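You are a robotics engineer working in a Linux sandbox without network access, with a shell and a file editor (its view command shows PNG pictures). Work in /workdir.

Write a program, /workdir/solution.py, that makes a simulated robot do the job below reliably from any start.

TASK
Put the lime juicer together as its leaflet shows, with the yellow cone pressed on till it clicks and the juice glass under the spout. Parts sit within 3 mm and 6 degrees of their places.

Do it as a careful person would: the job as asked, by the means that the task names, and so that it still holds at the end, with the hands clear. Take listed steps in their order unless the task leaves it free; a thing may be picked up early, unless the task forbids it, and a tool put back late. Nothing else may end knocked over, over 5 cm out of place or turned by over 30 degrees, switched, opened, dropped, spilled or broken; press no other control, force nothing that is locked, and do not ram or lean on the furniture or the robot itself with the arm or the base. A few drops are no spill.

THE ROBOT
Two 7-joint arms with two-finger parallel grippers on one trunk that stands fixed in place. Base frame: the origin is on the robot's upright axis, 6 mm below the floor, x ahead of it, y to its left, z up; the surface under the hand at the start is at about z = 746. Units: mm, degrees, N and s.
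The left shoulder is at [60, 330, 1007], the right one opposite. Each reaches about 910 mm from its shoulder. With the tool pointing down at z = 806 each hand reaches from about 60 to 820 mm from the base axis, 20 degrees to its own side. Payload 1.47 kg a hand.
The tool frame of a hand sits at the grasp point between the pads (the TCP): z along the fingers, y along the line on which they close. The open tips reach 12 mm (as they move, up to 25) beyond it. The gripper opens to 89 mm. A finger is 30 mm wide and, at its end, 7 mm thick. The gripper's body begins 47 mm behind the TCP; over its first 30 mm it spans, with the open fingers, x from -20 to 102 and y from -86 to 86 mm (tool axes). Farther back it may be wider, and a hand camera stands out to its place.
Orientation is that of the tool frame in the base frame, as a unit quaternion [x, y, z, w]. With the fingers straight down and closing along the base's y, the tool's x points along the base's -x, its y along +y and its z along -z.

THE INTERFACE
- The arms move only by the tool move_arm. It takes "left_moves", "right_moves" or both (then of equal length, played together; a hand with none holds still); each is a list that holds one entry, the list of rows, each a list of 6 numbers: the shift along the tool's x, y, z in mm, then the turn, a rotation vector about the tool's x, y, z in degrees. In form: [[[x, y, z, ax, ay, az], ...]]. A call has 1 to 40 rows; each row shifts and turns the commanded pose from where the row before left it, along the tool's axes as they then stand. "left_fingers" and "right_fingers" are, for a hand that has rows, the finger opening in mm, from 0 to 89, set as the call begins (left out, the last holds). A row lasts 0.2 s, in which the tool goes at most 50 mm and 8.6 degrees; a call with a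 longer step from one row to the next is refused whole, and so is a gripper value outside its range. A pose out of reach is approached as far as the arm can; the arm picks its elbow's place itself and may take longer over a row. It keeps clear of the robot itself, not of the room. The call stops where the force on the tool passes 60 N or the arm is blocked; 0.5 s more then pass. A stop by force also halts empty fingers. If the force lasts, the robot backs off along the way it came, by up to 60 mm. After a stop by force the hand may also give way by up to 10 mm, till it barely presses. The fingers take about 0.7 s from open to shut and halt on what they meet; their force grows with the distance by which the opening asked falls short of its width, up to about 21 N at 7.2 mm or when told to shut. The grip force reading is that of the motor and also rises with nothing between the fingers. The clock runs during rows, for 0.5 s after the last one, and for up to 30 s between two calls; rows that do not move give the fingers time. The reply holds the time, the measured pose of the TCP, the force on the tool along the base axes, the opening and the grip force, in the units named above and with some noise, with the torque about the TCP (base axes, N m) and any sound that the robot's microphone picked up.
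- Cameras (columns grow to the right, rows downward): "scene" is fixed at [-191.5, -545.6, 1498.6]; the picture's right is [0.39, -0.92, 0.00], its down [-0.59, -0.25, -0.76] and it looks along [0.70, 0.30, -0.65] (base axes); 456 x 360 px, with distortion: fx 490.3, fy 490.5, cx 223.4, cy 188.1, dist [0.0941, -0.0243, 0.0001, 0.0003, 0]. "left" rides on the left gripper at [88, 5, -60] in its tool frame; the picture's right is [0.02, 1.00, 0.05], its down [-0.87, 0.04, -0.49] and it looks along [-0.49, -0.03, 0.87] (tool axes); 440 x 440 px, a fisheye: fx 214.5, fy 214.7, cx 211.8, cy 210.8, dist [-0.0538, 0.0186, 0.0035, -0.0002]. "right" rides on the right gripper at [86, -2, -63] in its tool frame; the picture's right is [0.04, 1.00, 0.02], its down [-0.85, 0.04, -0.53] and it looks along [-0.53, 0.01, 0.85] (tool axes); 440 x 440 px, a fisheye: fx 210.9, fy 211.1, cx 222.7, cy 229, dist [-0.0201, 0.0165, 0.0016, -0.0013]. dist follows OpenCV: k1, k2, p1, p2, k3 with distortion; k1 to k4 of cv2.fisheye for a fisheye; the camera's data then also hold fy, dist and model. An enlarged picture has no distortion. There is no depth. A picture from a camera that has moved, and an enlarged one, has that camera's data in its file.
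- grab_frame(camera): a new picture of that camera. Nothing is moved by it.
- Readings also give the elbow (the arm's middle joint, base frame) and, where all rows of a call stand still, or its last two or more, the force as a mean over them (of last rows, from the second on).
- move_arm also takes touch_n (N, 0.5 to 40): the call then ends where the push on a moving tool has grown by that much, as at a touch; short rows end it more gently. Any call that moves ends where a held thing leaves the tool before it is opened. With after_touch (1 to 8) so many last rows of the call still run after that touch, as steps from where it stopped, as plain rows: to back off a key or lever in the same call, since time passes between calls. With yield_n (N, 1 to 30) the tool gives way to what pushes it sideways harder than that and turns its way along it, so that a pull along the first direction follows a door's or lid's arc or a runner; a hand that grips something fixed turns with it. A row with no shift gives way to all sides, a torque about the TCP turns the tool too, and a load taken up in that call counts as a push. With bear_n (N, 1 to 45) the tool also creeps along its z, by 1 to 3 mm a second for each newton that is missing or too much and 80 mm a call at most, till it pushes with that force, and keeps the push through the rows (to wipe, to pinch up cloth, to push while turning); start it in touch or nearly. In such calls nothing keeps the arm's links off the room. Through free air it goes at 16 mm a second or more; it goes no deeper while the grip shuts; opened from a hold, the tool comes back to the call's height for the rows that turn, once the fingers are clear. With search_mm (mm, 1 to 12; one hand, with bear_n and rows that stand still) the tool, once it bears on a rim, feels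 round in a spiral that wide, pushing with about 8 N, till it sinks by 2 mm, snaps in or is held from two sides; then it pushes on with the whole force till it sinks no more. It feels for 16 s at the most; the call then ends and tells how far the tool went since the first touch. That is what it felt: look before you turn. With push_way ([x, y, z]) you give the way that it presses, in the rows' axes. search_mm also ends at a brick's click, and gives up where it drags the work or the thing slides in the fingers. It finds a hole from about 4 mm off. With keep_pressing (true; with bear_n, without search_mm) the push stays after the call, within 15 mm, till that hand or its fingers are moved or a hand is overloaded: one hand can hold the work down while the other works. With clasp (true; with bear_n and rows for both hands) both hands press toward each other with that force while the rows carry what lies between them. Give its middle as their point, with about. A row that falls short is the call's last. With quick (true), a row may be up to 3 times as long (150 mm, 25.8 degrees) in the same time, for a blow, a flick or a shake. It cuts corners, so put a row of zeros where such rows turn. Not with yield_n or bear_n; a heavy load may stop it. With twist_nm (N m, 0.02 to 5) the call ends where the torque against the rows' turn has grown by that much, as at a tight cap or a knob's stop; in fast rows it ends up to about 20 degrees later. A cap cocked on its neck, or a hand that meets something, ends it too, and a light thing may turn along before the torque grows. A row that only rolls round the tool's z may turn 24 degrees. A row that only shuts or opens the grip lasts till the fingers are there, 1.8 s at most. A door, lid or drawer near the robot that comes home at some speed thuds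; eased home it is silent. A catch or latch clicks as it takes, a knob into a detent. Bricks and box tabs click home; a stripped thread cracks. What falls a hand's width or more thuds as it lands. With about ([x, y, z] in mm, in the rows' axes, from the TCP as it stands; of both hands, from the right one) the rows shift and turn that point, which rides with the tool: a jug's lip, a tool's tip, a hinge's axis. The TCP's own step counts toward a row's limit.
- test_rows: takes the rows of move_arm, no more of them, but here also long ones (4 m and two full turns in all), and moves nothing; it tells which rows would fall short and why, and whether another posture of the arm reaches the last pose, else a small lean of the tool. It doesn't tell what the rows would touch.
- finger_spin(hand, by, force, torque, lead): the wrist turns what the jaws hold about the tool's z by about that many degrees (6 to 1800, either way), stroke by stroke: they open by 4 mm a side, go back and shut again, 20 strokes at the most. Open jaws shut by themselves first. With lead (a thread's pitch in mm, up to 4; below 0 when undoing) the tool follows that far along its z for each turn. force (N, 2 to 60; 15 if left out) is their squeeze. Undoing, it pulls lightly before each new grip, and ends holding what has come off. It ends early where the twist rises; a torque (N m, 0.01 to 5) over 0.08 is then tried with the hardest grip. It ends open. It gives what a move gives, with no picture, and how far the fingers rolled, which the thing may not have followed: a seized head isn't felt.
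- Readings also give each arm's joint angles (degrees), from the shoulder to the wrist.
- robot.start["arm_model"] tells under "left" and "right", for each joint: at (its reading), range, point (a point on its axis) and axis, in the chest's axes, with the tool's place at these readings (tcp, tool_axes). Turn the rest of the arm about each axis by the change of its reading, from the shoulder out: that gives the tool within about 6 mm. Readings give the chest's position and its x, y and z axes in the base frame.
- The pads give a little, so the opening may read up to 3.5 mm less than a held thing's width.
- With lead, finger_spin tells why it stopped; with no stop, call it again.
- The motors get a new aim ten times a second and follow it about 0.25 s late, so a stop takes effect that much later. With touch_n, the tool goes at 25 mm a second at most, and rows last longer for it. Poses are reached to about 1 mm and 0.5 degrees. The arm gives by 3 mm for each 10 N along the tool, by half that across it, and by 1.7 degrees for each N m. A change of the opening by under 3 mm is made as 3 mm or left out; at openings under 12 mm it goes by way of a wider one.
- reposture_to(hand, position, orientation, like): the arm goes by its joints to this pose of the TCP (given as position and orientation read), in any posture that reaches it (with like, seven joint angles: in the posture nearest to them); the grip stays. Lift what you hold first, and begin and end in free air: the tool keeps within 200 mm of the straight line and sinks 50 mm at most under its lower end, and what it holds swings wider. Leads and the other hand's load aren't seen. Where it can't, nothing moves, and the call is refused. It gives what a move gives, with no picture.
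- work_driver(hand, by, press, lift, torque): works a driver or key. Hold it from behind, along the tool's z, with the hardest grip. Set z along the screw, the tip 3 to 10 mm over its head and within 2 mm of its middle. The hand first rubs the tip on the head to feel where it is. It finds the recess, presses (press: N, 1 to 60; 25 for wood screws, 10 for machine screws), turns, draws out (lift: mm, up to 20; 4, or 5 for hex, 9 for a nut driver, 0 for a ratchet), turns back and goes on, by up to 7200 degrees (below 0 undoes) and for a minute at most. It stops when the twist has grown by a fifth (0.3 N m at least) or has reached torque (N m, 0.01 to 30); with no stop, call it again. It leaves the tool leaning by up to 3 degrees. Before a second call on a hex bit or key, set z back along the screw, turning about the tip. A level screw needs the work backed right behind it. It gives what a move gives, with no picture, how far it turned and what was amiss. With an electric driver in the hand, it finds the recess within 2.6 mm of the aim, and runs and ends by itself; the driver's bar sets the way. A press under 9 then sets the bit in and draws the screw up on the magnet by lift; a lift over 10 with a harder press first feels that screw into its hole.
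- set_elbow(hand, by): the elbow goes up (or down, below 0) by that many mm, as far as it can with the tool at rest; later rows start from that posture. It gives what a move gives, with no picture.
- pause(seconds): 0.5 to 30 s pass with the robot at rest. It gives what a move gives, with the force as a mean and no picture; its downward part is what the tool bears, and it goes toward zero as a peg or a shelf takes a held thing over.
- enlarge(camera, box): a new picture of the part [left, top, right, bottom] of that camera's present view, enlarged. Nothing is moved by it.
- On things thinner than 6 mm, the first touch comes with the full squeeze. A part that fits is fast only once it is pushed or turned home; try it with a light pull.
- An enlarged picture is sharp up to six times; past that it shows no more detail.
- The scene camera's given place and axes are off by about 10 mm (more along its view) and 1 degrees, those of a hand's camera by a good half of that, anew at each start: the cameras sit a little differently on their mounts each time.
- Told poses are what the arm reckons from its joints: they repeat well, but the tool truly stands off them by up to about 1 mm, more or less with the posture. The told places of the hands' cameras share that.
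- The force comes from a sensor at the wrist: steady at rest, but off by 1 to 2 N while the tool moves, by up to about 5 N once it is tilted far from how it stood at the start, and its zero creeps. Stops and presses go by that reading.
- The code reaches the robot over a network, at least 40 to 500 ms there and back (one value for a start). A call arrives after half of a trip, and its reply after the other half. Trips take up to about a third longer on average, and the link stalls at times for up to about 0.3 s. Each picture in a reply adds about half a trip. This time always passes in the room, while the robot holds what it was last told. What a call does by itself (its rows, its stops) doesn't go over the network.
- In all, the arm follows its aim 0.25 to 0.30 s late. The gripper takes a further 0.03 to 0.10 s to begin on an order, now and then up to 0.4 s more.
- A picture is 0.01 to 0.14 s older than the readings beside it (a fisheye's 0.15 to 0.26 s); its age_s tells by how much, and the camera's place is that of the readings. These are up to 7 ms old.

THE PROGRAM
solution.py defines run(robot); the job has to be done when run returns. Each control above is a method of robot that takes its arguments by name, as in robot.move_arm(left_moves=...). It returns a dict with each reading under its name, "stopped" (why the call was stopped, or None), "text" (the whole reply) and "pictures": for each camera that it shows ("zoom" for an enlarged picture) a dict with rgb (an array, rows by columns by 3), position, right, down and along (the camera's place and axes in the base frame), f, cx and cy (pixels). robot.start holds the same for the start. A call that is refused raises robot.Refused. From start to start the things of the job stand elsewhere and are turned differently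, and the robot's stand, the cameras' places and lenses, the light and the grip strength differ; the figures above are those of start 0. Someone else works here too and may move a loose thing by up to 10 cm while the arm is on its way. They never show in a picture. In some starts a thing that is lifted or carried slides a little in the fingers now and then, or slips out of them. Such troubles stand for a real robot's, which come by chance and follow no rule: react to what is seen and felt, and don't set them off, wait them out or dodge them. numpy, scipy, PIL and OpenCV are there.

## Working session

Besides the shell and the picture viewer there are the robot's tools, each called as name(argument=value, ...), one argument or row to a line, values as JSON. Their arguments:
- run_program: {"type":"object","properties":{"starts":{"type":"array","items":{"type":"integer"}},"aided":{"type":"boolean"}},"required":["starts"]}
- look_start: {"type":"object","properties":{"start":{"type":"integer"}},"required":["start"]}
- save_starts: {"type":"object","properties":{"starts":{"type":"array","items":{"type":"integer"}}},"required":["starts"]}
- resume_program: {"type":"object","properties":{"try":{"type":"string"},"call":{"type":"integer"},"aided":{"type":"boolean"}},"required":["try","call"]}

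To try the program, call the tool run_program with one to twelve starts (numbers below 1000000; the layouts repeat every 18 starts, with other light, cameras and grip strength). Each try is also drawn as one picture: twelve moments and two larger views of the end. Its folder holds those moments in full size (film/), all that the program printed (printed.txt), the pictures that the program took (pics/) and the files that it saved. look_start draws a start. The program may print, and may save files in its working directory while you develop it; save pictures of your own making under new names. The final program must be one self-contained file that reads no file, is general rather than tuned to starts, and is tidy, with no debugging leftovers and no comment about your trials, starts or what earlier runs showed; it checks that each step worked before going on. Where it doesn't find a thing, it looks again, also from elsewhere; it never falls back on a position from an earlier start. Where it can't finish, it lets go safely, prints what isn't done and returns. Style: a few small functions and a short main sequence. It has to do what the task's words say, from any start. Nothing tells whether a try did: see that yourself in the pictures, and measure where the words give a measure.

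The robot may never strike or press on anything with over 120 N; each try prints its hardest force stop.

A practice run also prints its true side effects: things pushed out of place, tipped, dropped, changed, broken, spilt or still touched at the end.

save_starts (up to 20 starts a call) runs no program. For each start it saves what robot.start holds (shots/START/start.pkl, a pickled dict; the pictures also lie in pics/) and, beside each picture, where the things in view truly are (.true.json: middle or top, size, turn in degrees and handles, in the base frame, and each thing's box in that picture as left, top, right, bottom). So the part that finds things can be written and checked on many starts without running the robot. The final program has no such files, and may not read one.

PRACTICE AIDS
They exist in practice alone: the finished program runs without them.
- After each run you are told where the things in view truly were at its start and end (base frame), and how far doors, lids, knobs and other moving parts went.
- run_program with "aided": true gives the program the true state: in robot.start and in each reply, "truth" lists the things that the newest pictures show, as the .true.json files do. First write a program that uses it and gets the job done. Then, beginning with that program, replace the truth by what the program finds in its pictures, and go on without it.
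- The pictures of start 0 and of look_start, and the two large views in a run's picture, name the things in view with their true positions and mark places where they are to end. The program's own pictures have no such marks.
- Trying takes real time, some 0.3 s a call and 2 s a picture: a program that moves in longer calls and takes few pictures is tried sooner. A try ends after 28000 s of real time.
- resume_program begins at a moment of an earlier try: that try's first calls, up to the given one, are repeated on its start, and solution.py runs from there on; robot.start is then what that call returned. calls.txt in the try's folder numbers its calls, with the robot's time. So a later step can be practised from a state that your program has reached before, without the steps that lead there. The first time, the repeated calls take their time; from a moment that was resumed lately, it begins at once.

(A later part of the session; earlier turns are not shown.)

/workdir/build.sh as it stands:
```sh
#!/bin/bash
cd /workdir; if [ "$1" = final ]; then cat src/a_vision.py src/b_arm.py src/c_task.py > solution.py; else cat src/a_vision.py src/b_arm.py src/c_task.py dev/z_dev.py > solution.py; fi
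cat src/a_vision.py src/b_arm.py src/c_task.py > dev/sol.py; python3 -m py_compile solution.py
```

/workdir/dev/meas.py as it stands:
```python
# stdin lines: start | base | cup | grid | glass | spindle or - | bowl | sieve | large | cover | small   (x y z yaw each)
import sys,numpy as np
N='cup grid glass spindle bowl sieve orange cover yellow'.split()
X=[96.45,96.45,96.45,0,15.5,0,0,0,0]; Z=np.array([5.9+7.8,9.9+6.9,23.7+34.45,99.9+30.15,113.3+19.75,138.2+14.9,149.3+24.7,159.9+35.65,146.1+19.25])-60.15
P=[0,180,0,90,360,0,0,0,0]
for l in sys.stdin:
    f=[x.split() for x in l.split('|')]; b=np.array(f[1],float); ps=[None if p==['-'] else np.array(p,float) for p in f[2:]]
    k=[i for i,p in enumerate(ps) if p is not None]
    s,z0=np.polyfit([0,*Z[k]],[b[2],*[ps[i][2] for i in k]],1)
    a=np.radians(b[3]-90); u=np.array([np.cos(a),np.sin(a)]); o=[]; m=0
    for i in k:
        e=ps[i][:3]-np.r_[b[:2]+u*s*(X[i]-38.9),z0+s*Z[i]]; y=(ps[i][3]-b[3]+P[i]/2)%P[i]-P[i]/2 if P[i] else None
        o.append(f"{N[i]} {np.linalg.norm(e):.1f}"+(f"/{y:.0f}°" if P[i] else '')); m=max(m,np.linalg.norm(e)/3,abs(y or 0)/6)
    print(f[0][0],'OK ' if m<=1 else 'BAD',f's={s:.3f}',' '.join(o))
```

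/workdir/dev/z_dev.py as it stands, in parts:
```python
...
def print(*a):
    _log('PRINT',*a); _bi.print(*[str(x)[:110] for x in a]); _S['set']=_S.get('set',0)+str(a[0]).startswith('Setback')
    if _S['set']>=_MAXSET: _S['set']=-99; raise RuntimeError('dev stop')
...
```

```bash
cd /workdir && awk '{printf "%s:%s:%s ", $1,$2,substr($4,1,2)}' runs/041_start424/calls.txt | tr ' ' '\n' | sed -n 132,165p | tr '\n' ' '; cat > solution.py <<'E'
def run(robot):
    print([l[:200] for l in robot.start['text'].split('\n') if not l.startswith(('chest', 'left_j', 'right_j', 'left_e', 'right_e', 'left_ori', 'right_ori', 'left_ft', 'right_ft'))])
E
```

```text
132:320.8:mo 133:322.3:mo 134:324.7:mo 135:325.1:en 136:327.9:mo 137:330.8:re 138:332.9:re 139:335.2:mo 140:335.6:en 141:337.3:mo 142:340.0:mo 143:342.0:mo 144:343.6:mo 145:348.3:mo 146:348.7:en 147:351.2:mo 148:351.6:gr 149:353.8:mo 150:357.4:mo 151:359.0:mo 152:360.9:mo 153:361.3:en 154:363.3:mo 155:366.3:re 156:368.4:re 157:370.7:mo 158:371.1:en 159:372.8:mo 160:377.3:mo 161:379.1:mo 162:380.7:mo 163:386.4:mo 164:386.8:en 165:389.0:mo 
```

resume_program(
  try="041_start424",
  call=174,
)

```text
start 424: the program ran to its end; ended at 405 s after 0 calls; force stops 1, the hardest at 60 N; side effects: jc small is still touched; picture: runs/043_start424/film.png
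truly, at the start (base frame, mm): juicer base middle [523.0, 17.0, 812.0], turned -97.0 degrees; drip cup middle [426.0, -72.0, 761.0], turned 98.0 degrees; drip grid middle [636.0, -257.0, 760.0], turned -21.0 degrees; juice glass middle [499.0, -213.0, 787.0], turned -77.0 degrees; drive spindle middle [445.0, 128.0, 776.0], turned 84.0 degrees; juice bowl middle [604.0, 186.0, 773.0], turned -109.0 degrees; pulp sieve middle [598.0, -131.0, 768.0], turned -37.0 degrees; large cone middle [438.0, -163.0, 778.0], turned -153.0 degrees; dust cover middle [440.0, 257.0, 788.0], turned 1.0 degrees; small cone middle [624.0, 286.0, 772.0], turned 81.0 degrees; pudding sample middle [396.0, -372.0, 764.0], turned -139.0 degrees; draining board middle [530.0, 21.0, 749.0], turned -91.0 degrees; water beaker middle [502.0, -366.0, 774.0], turned -106.0 degrees
truly, at the end (base frame, mm): juicer base middle [524.0, 17.0, 812.0], turned -97.0 degrees; drip cup middle [468.0, 24.0, 767.0], turned 111.0 degrees; drip grid middle [467.0, 25.0, 770.0], turned 82.0 degrees; juice glass middle [468.0, 24.0, 810.0], turned -53.0 degrees; drive spindle middle [562.0, 12.0, 880.0], turned 81.0 degrees; juice bowl middle [546.0, 14.0, 883.0], turned -97.0 degrees; pulp sieve middle [560.0, 12.0, 903.0], turned -23.0 degrees; large cone middle [438.0, -163.0, 778.0], turned -153.0 degrees; dust cover middle [440.0, 257.0, 788.0], turned 1.0 degrees; small cone middle [563.0, 12.0, 915.0], turned 54.0 degrees; draining board middle [530.0, 21.0, 749.0], turned -91.0 degrees; pudding sample middle [396.0, -372.0, 764.0], turned -139.0 degrees; water beaker middle [502.0, -366.0, 774.0], turned -106.0 degrees; tasting tray leaflet middle [864.0, -186.0, 871.0], turned -87.0 degrees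; cream pot middle [546.0, -446.0, 762.0], turned -131.0 degrees; juicer leaflet middle [856.0, 286.0, 871.0], turned -92.0 degrees
['time_s: 404.8', 'left_position: [562.0, 11.5, 957.1]', 'left_contact_force: [-0.1, -0.2, 2.5]', 'left_opening: 0.0', 'left_gripper_force: 22.5', 'right_position: [370.7, -488.2, 1097.2]', 'right_contact_force: [0.1, 0.0, 0.2]', 'right_opening: 18.0', 'right_gripper_force: 0.1', "left joints allow a turn about the tool's z of: [210.0, -180.0]", 'heard: snap', 'stops so far: 1, the hardest at 60 N', "stopped in row 9 (left hand): the force on the tool changed by as much as was asked; the commanded pose now lies on the row's line, as far along as the tool got"]
```

```bash
cd /workdir && awk '{printf "%s:%s:%s ", $1,$2,substr($4,1,2)}' runs/041_start424/calls.txt | tr ' ' '\n' | sed -n 170,184p | tr '\n' ' '
```

```text
170:398.2:mo 171:398.6:en 172:400.4:mo 173:402.2:mo 174:404.8:mo 175:406.8:mo 176:408.6:mo 177:410.4:re 178:412.8:mo 179:413.3:en 180:414.9:mo 181:420.5:mo 182:422.5:mo 183:424.0:mo 184:429.3:mo 
```

```bash
cd /workdir && ./build.sh final && md5sum solution.py final_v5.py
```

```text
8cee6521717fddf6ed8ee3e318f25c35  solution.py
8cee6521717fddf6ed8ee3e318f25c35  final_v5.py
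```

run_program(
  starts=[428,429,430,431,432,433],
)

```text
start 428: the program ran to its end; ended at 493 s after 222 calls; force stops 0; side effects: none; picture: runs/044_start428/film.png
truly, at the start (base frame, mm): juicer base middle [512.0, -3.0, 809.0], turned -90.0 degrees; drip cup middle [410.0, -122.0, 757.0], turned -31.0 degrees; drip grid middle [605.0, -259.0, 756.0], turned -62.0 degrees; juice glass middle [418.0, -225.0, 784.0], turned -101.0 degrees; drive spindle middle [393.0, 91.0, 772.0], turned -87.0 degrees; juice bowl middle [559.0, 149.0, 769.0], turned -74.0 degrees; pulp sieve middle [582.0, -149.0, 764.0], turned 43.0 degrees; large cone middle [521.0, -255.0, 774.0], turned -35.0 degrees; dust cover middle [374.0, 222.0, 785.0], turned -21.0 degrees; small cone middle [561.0, 267.0, 768.0], turned 166.0 degrees; draining board middle [493.0, -8.0, 744.0], turned -84.0 degrees; water beaker middle [457.0, -387.0, 771.0], turned -86.0 degrees
truly, at the end (base frame, mm): juicer base middle [512.0, -3.0, 809.0], turned -90.0 degrees; drip cup middle [453.0, -2.0, 763.0], turned -6.0 degrees; drip grid middle [452.0, -2.0, 766.0], turned 89.0 degrees; juice glass middle [454.0, -2.0, 807.0], turned -77.0 degrees; drive spindle middle [552.0, -3.0, 879.0], turned -89.0 degrees; juice bowl middle [535.0, -3.0, 883.0], turned -90.0 degrees; pulp sieve middle [550.0, -4.0, 903.0], turned 57.0 degrees; large cone middle [552.0, -3.0, 924.0], turned -10.0 degrees; dust cover middle [551.0, -3.0, 945.0], turned -47.0 degrees; small cone middle [552.0, -3.0, 915.0], turned 140.0 degrees; pudding sample middle [379.0, -422.0, 760.0], turned -84.0 degrees; napkin middle [482.0, 489.0, 758.0], its own corners [[480.0, 557.0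, 740.0], [394.0, 456.0, 743.0], [477.0, 361.0, 740.0], [563.0, 575.0, 741.0]], 29% lying open; water beaker middle [457.0, -387.0, 771.0], turned -86.0 degrees; cream pot middle [531.0, -382.0, 758.0], turned -86.0 degrees
The juicer is together.

start 429: the program ran to its end; ended at 470 s after 230 calls; force stops 0; side effects: none; picture: runs/044_start429/film.png
truly, at the start (base frame, mm): juicer base middle [527.0, -156.0, 800.0], turned -104.0 degrees; drip cup middle [413.0, -281.0, 750.0], turned 142.0 degrees; drip grid middle [600.0, -449.0, 750.0], turned -38.0 degrees; juice glass middle [496.0, -390.0, 776.0], turned -180.0 degrees; drive spindle middle [467.0, -55.0, 765.0], turned 81.0 degrees; juice bowl middle [600.0, -43.0, 762.0], turned 66.0 degrees; pulp sieve middle [595.0, -336.0, 757.0], turned 51.0 degrees; large cone middle [384.0, -354.0, 766.0], turned -87.0 degrees; dust cover middle [504.0, 70.0, 777.0], turned -50.0 degrees; small cone middle [659.0, 50.0, 761.0], turned 173.0 degrees; draining board middle [534.0, -170.0, 738.0], turned -99.0 degrees; water beaker middle [366.0, -510.0, 763.0], turned -64.0 degrees; napkin middle [635.0, 291.0, 753.0], its own corners [[653.0, 357.0, 734.0], [541.0, 285.0, 737.0], [593.0, 170.0, 734.0], [737.0, 350.0, 736.0]], 29% lying open; cream pot middle [429.0, -557.0, 751.0], turned -103.0 degrees; pudding sample middle [305.0, -561.0, 753.0], turned -142.0 degrees
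truly, at the end (base frame, mm): juicer base middle [527.0, -156.0, 800.0], turned -104.0 degrees; drip cup middle [475.0, -143.0, 756.0], turned 177.0 degrees; drip grid middle [474.0, -144.0, 759.0], turned 77.0 degrees; juice glass middle [474.0, -143.0, 798.0], turned -145.0 degrees; drive spindle middle [563.0, -165.0, 866.0], turned 76.0 degrees; juice bowl middle [550.0, -161.0, 869.0], turned -104.0 degrees; pulp sieve middle [565.0, -164.0, 888.0], turned 65.0 degrees; large cone middle [564.0, -164.0, 907.0], turned -43.0 degrees; dust cover middle [564.0, -164.0, 928.0], turned -74.0 degrees; small cone middle [563.0, -165.0, 899.0], turned 167.0 degrees; water beaker middle [366.0, -510.0, 763.0], turned -64.0 degrees; pudding sample middle [305.0, -561.0, 753.0], turned -142.0 degrees; cream pot middle [429.0, -557.0, 751.0], turned -103.0 degrees; tasting spoon middle [543.0, -556.0, 740.0], turned -151.0 degrees; napkin middle [635.0, 291.0, 753.0], its own corners [[653.0, 357.0, 734.0], [541.0, 285.0, 737.0], [593.0, 170.0, 734.0], [737.0, 350.0, 736.0]], 29% lying open
The juicer is together.

start 430: the program ran to its end; ended at 473 s after 224 calls; force stops 0; side effects: none; picture: runs/044_start430/film.png
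truly, at the start (base frame, mm): juicer base middle [545.0, -135.0, 807.0], turned -108.0 degrees; drip cup middle [431.0, -241.0, 756.0], turned -2.0 degrees; drip grid middle [606.0, -420.0, 755.0], turned 177.0 degrees; juice glass middle [478.0, -363.0, 782.0], turned -19.0 degrees; drive spindle middle [496.0, -7.0, 771.0], turned -14.0 degrees; juice bowl middle [654.0, 8.0, 767.0], turned 73.0 degrees; pulp sieve middle [612.0, -307.0, 763.0], turned -87.0 degrees; large cone middle [399.0, -309.0, 772.0], turned 166.0 degrees; dust cover middle [506.0, 115.0, 783.0], turned 41.0 degrees; small cone middle [724.0, 100.0, 767.0], turned -129.0 degrees; draining board middle [560.0, -128.0, 743.0], turned -101.0 degrees; pudding sample middle [341.0, -455.0, 757.0], turned -146.0 degrees; water beaker middle [437.0, -474.0, 766.0], turned -88.0 degrees
truly, at the end (base frame, mm): juicer base middle [545.0, -135.0, 807.0], turned -108.0 degrees; drip cup middle [491.0, -118.0, 762.0], turned 61.0 degrees; drip grid middle [490.0, -119.0, 764.0], turned -107.0 degrees; juice glass middle [493.0, -119.0, 805.0], turned 4.0 degrees; drive spindle middle [582.0, -147.0, 874.0], turned -17.0 degrees; juice bowl middle [567.0, -142.0, 878.0], turned -108.0 degrees; pulp sieve middle [581.0, -147.0, 897.0], turned -73.0 degrees; large cone middle [582.0, -147.0, 917.0], turned 179.0 degrees; dust cover middle [581.0, -147.0, 938.0], turned 14.0 degrees; small cone middle [582.0, -147.0, 909.0], turned -166.0 degrees; water beaker middle [437.0, -474.0, 766.0], turned -88.0 degrees; pudding sample middle [341.0, -455.0, 757.0], turned -146.0 degrees; cream pot middle [488.0, -550.0, 755.0], turned -110.0 degrees; tasting spoon middle [573.0, -573.0, 744.0], turned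 -142.0 degrees; napkin middle [620.0, 350.0, 758.0], its own corners [[630.0, 418.0, 739.0], [527.0, 333.0, 742.0], [593.0, 225.0, 739.0], [715.0, 420.0, 741.0]], 29% lying open
The juicer is together.

start 431: the program ran to its end; ended at 492 s after 243 calls; force stops 0; side effects: none; picture: runs/044_start431/film.png
truly, at the start (base frame, mm): juicer base middle [556.0, -106.0, 801.0], turned -98.0 degrees; drip cup middle [438.0, -184.0, 752.0], turned -162.0 degrees; drip grid middle [631.0, -358.0, 751.0], turned -80.0 degrees; juice glass middle [502.0, -356.0, 777.0], turned 67.0 degrees; drive spindle middle [503.0, 7.0, 766.0], turned 80.0 degrees; juice bowl middle [669.0, 3.0, 763.0], turned 89.0 degrees; pulp sieve middle [625.0, -241.0, 758.0], turned 144.0 degrees; large cone middle [440.0, -274.0, 768.0], turned 65.0 degrees; dust cover middle [537.0, 104.0, 778.0], turned -51.0 degrees; small cone middle [701.0, 110.0, 762.0], turned 147.0 degrees; water beaker middle [478.0, -457.0, 763.0], turned -65.0 degrees; pudding sample middle [394.0, -491.0, 754.0], turned -153.0 degrees; draining board middle [568.0, -109.0, 739.0], turned -100.0 degrees; cream pot middle [495.0, -557.0, 752.0], turned -135.0 degrees
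truly, at the end (base frame, mm): juicer base middle [556.0, -106.0, 801.0], turned -98.0 degrees; drip cup middle [503.0, -97.0, 757.0], turned 179.0 degrees; drip grid middle [502.0, -97.0, 760.0], turned 81.0 degrees; juice glass middle [503.0, -97.0, 799.0], turned 98.0 degrees; drive spindle middle [593.0, -112.0, 867.0], turned 80.0 degrees; juice bowl middle [577.0, -109.0, 871.0], turned -98.0 degrees; pulp sieve middle [591.0, -111.0, 890.0], turned 155.0 degrees; large cone middle [594.0, -112.0, 909.0], turned 76.0 degrees; dust cover middle [593.0, -111.0, 930.0], turned -69.0 degrees; small cone middle [593.0, -112.0, 901.0], turned 118.0 degrees; pudding sample middle [394.0, -491.0, 754.0], turned -153.0 degrees; water beaker middle [478.0, -457.0, 763.0], turned -65.0 degrees; cream pot middle [495.0, -557.0, 752.0], turned -135.0 degrees; tasting spoon middle [620.0, -478.0, 740.0], turned -75.0 degrees
The juicer is together.

start 432: the program ran to its end; ended at 491 s after 271 calls; force stops 0; side effects: none; picture: runs/044_start432/film.png
truly, at the start (base frame, mm): juicer base middle [443.0, -185.0, 816.0], turned -114.0 degrees; drip cup middle [315.0, -228.0, 764.0], turned -173.0 degrees; drip grid middle [514.0, -455.0, 763.0], turned 159.0 degrees; juice glass middle [360.0, -431.0, 791.0], turned 39.0 degrees; drive spindle middle [408.0, -41.0, 779.0], turned -15.0 degrees; juice bowl middle [567.0, -49.0, 776.0], turned -72.0 degrees; pulp sieve middle [499.0, -357.0, 771.0], turned 85.0 degrees; large cone middle [290.0, -365.0, 781.0], turned 35.0 degrees; dust cover middle [436.0, 64.0, 792.0], turned 47.0 degrees; small cone middle [641.0, 47.0, 775.0], turned 26.0 degrees; water beaker middle [346.0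, -529.0, 777.0], turned -135.0 degrees; draining board middle [463.0, -170.0, 751.0], turned -106.0 degrees; cream pot middle [417.0, -628.0, 765.0], turned -128.0 degrees; tasting spoon middle [480.0, -628.0, 752.0], turned -157.0 degrees; pudding sample middle [257.0, -578.0, 767.0], turned -105.0 degrees; tasting tray leaflet middle [750.0, -456.0, 875.0], turned -105.0 degrees
truly, at the end (base frame, mm): juicer base middle [443.0, -185.0, 816.0], turned -114.0 degrees; drip cup middle [391.0, -161.0, 770.0], turned 168.0 degrees; drip grid middle [392.0, -160.0, 773.0], turned -113.0 degrees; juice glass middle [392.0, -161.0, 814.0], turned 81.0 degrees; drive spindle middle [479.0, -202.0, 886.0], turned -23.0 degrees; juice bowl middle [465.0, -195.0, 889.0], turned -114.0 degrees; pulp sieve middle [480.0, -201.0, 909.0], turned 105.0 degrees; large cone middle [479.0, -203.0, 930.0], turned 56.0 degrees; dust cover middle [480.0, -202.0, 952.0], turned 19.0 degrees; small cone middle [479.0, -202.0, 921.0], turned 7.0 degrees; water beaker middle [346.0, -529.0, 777.0], turned -135.0 degrees; cream pot middle [417.0, -628.0, 765.0], turned -128.0 degrees; pudding sample middle [257.0, -578.0, 767.0], turned -105.0 degrees; tasting spoon middle [480.0, -628.0, 752.0], turned -157.0 degrees; napkin middle [638.0, 268.0, 765.0], its own corners [[658.0, 333.0, 747.0], [543.0, 266.0, 750.0], [592.0, 149.0, 747.0], [742.0, 324.0, 748.0]], 29% lying open
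The juicer is together.

start 433: the program ran to its end; ended at 455 s after 233 calls; force stops 0; side effects: none; picture: runs/044_start433/film.png
truly, at the start (base frame, mm): juicer base middle [588.0, 15.0, 817.0], turned -98.0 degrees; drip cup middle [471.0, -147.0, 766.0], turned -88.0 degrees; drip grid middle [709.0, -248.0, 765.0], turned -90.0 degrees; juice glass middle [584.0, -264.0, 792.0], turned 139.0 degrees; drive spindle middle [489.0, 86.0, 781.0], turned 95.0 degrees; juice bowl middle [641.0, 151.0, 778.0], turned -38.0 degrees; pulp sieve middle [681.0, -139.0, 773.0], turned -20.0 degrees; large cone middle [663.0, 262.0, 783.0], turned 143.0 degrees; dust cover middle [492.0, 197.0, 793.0], turned 149.0 degrees; small cone middle [496.0, -223.0, 777.0], turned 68.0 degrees; pudding sample middle [510.0, -388.0, 768.0], turned -92.0 degrees; draining board middle [585.0, -13.0, 753.0], turned -85.0 degrees; water beaker middle [583.0, -411.0, 777.0], turned -98.0 degrees
truly, at the end (base frame, mm): juicer base middle [588.0, 15.0, 818.0], turned -98.0 degrees; drip cup middle [533.0, 23.0, 772.0], turned -71.0 degrees; drip grid middle [532.0, 23.0, 775.0], turned -95.0 degrees; juice glass middle [533.0, 23.0, 815.0], turned 177.0 degrees; drive spindle middle [626.0, 10.0, 886.0], turned 85.0 degrees; juice bowl middle [610.0, 12.0, 889.0], turned -97.0 degrees; pulp sieve middle [626.0, 10.0, 909.0], turned -23.0 degrees; large cone middle [626.0, 10.0, 929.0], turned 120.0 degrees; dust cover middle [626.0, 10.0, 950.0], turned 137.0 degrees; small cone middle [626.0, 10.0, 921.0], turned 87.0 degrees; pudding sample middle [510.0, -388.0, 768.0], turned -92.0 degrees; water beaker middle [583.0, -411.0, 777.0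], turned -98.0 degrees; napkin middle [606.0, 497.0, 768.0], its own corners [[604.0, 566.0, 749.0], [517.0, 465.0, 752.0], [600.0, 369.0, 749.0], [687.0, 583.0, 751.0]], 29% lying open; lid middle [-52.0, -549.0, 1018.0], turned -106.0 degrees; sugar jar middle [-52.0, -549.0, 965.0], turned -106.0 degrees
The juicer is together.
```

```bash
cd /workdir && export OMP_NUM_THREADS=1 && python3 dev/meas.py <<'E'
428|512 -3 809 -90|453 -2 763 -6|452 -2 766 89|454 -2 807 -77|552 -3 879 -89|535 -3 883 -90|550 -4 903 57|552 -3 924 -10|551 -3 945 -47|552 -3 915 140
429|527 -156 800 -104|475 -143 756 177|474 -144 759 77|474 -143 798 -145|563 -165 866 76|550 -161 869 -104|565 -164 888 65|564 -164 907 -43|564 -164 928 -74|563 -165 899 167
430|545 -135 807 -108|491 -118 762 61|490 -119 764 -107|493 -119 805 4|582 -147 874 -17|567 -142 878 -108|581 -147 897 -73|582 -147 917 179|581 -147 938 14|582 -147 909 -166
431|556 -106 801 -98|503 -97 757 179|502 -97 760 81|503 -97 799 98|593 -112 867 80|577 -109 871 -98|591 -111 890 155|594 -112 909 76|593 -111 930 -69|593 -112 901 118
432|443 -185 816 -114|391 -161 770 168|392 -160 773 -113|392 -161 814 81|479 -202 886 -23|465 -195 889 -114|480 -201 909 105|479 -203 930 56|480 -202 952 19|479 -202 921 7
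433|588 15 818 -98|533 23 772 -71|532 23 775 -95|533 23 815 177|626 10 886 85|610 12 889 -97|626 10 909 -23|626 10 929 120|626 10 950 137|626 10 921 87
E
```

```text
428 OK  s=1.004 cup 1.6 grid 2.4/-1° glass 1.1 spindle 1.1/1° bowl 0.7/0° sieve 1.5 orange 1.0 cover 0.3 yellow 0.9
429 OK  s=0.944 cup 0.7 grid 1.2/1° glass 0.3 spindle 0.4/0° bowl 1.6/0° sieve 2.5 orange 1.7 cover 1.6 yellow 0.5
430 OK  s=0.970 cup 1.0 grid 2.4/1° glass 1.7 spindle 1.3/1° bowl 0.7/0° sieve 0.4 orange 1.2 cover 0.4 yellow 1.2
431 OK  s=0.951 cup 1.8 grid 1.4/-1° glass 1.8 spindle 1.1/-2° bowl 1.2/0° sieve 1.7 orange 1.7 cover 0.4 yellow 0.9
432 OK  s=1.000 cup 0.9 grid 2.2/1° glass 1.7 spindle 1.3/1° bowl 0.8/0° sieve 1.5 orange 2.2 cover 2.0 yellow 1.3
433 OK  s=0.981 cup 0.9 grid 0.2/3° glass 1.1 spindle 0.4/3° bowl 0.7/1° sieve 0.5 orange 0.4 cover 0.5 yellow 0.5
```

View /workdir/runs/044_start430/film.png

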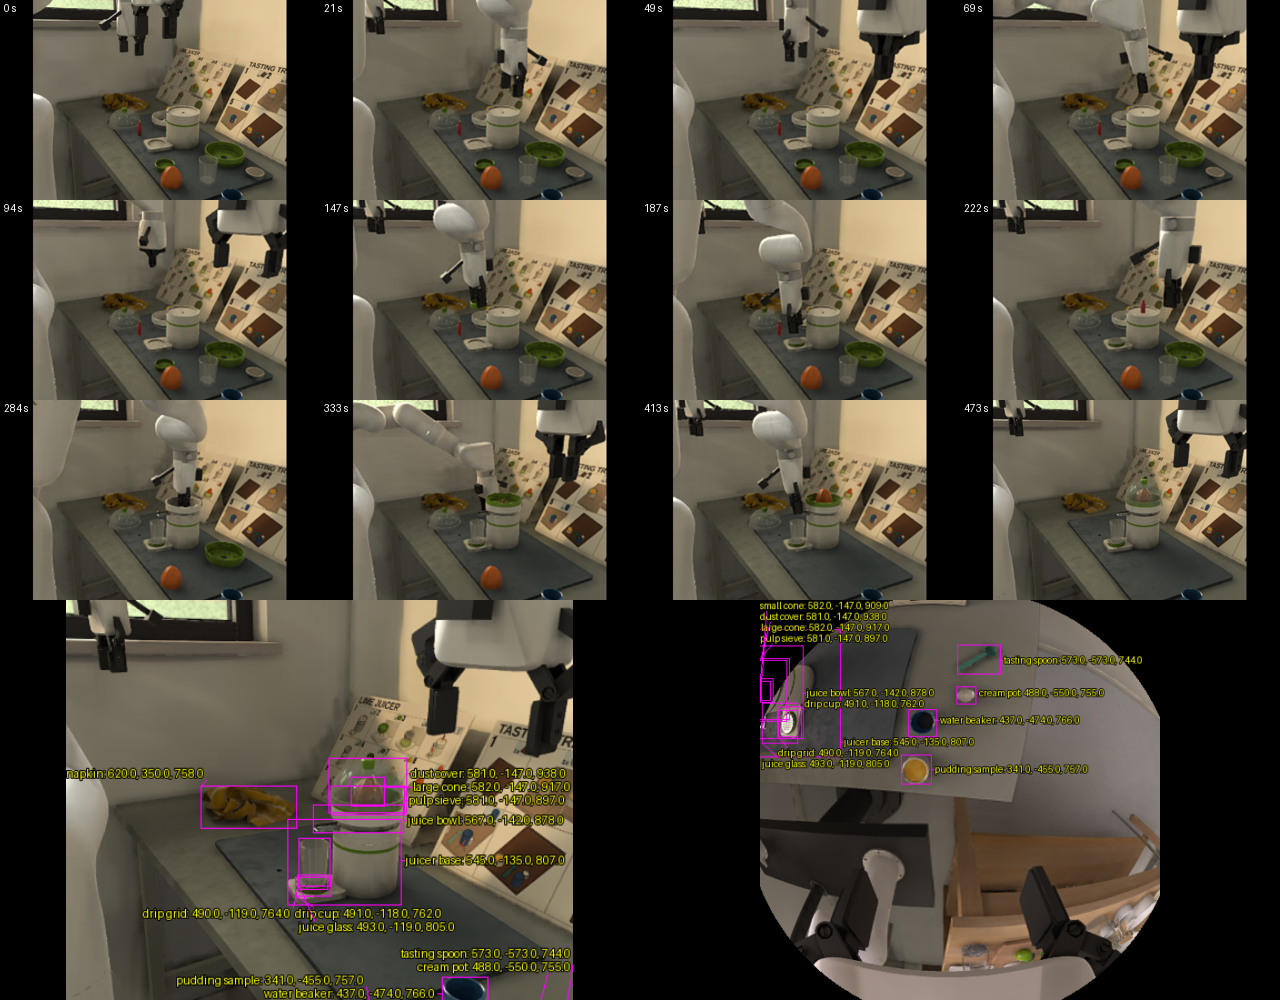

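```bash
cd /workdir && md5sum solution.py final_v5.py && python -m py_compile solution.py && wc -l solution.py && grep -nE "open\(|truth|imwrite|\.save\(|pickle" solution.py; echo checked
```

```text
8cee6521717fddf6ed8ee3e318f25c35  solution.py
8cee6521717fddf6ed8ee3e318f25c35  final_v5.py
1374 solution.py
checked
```

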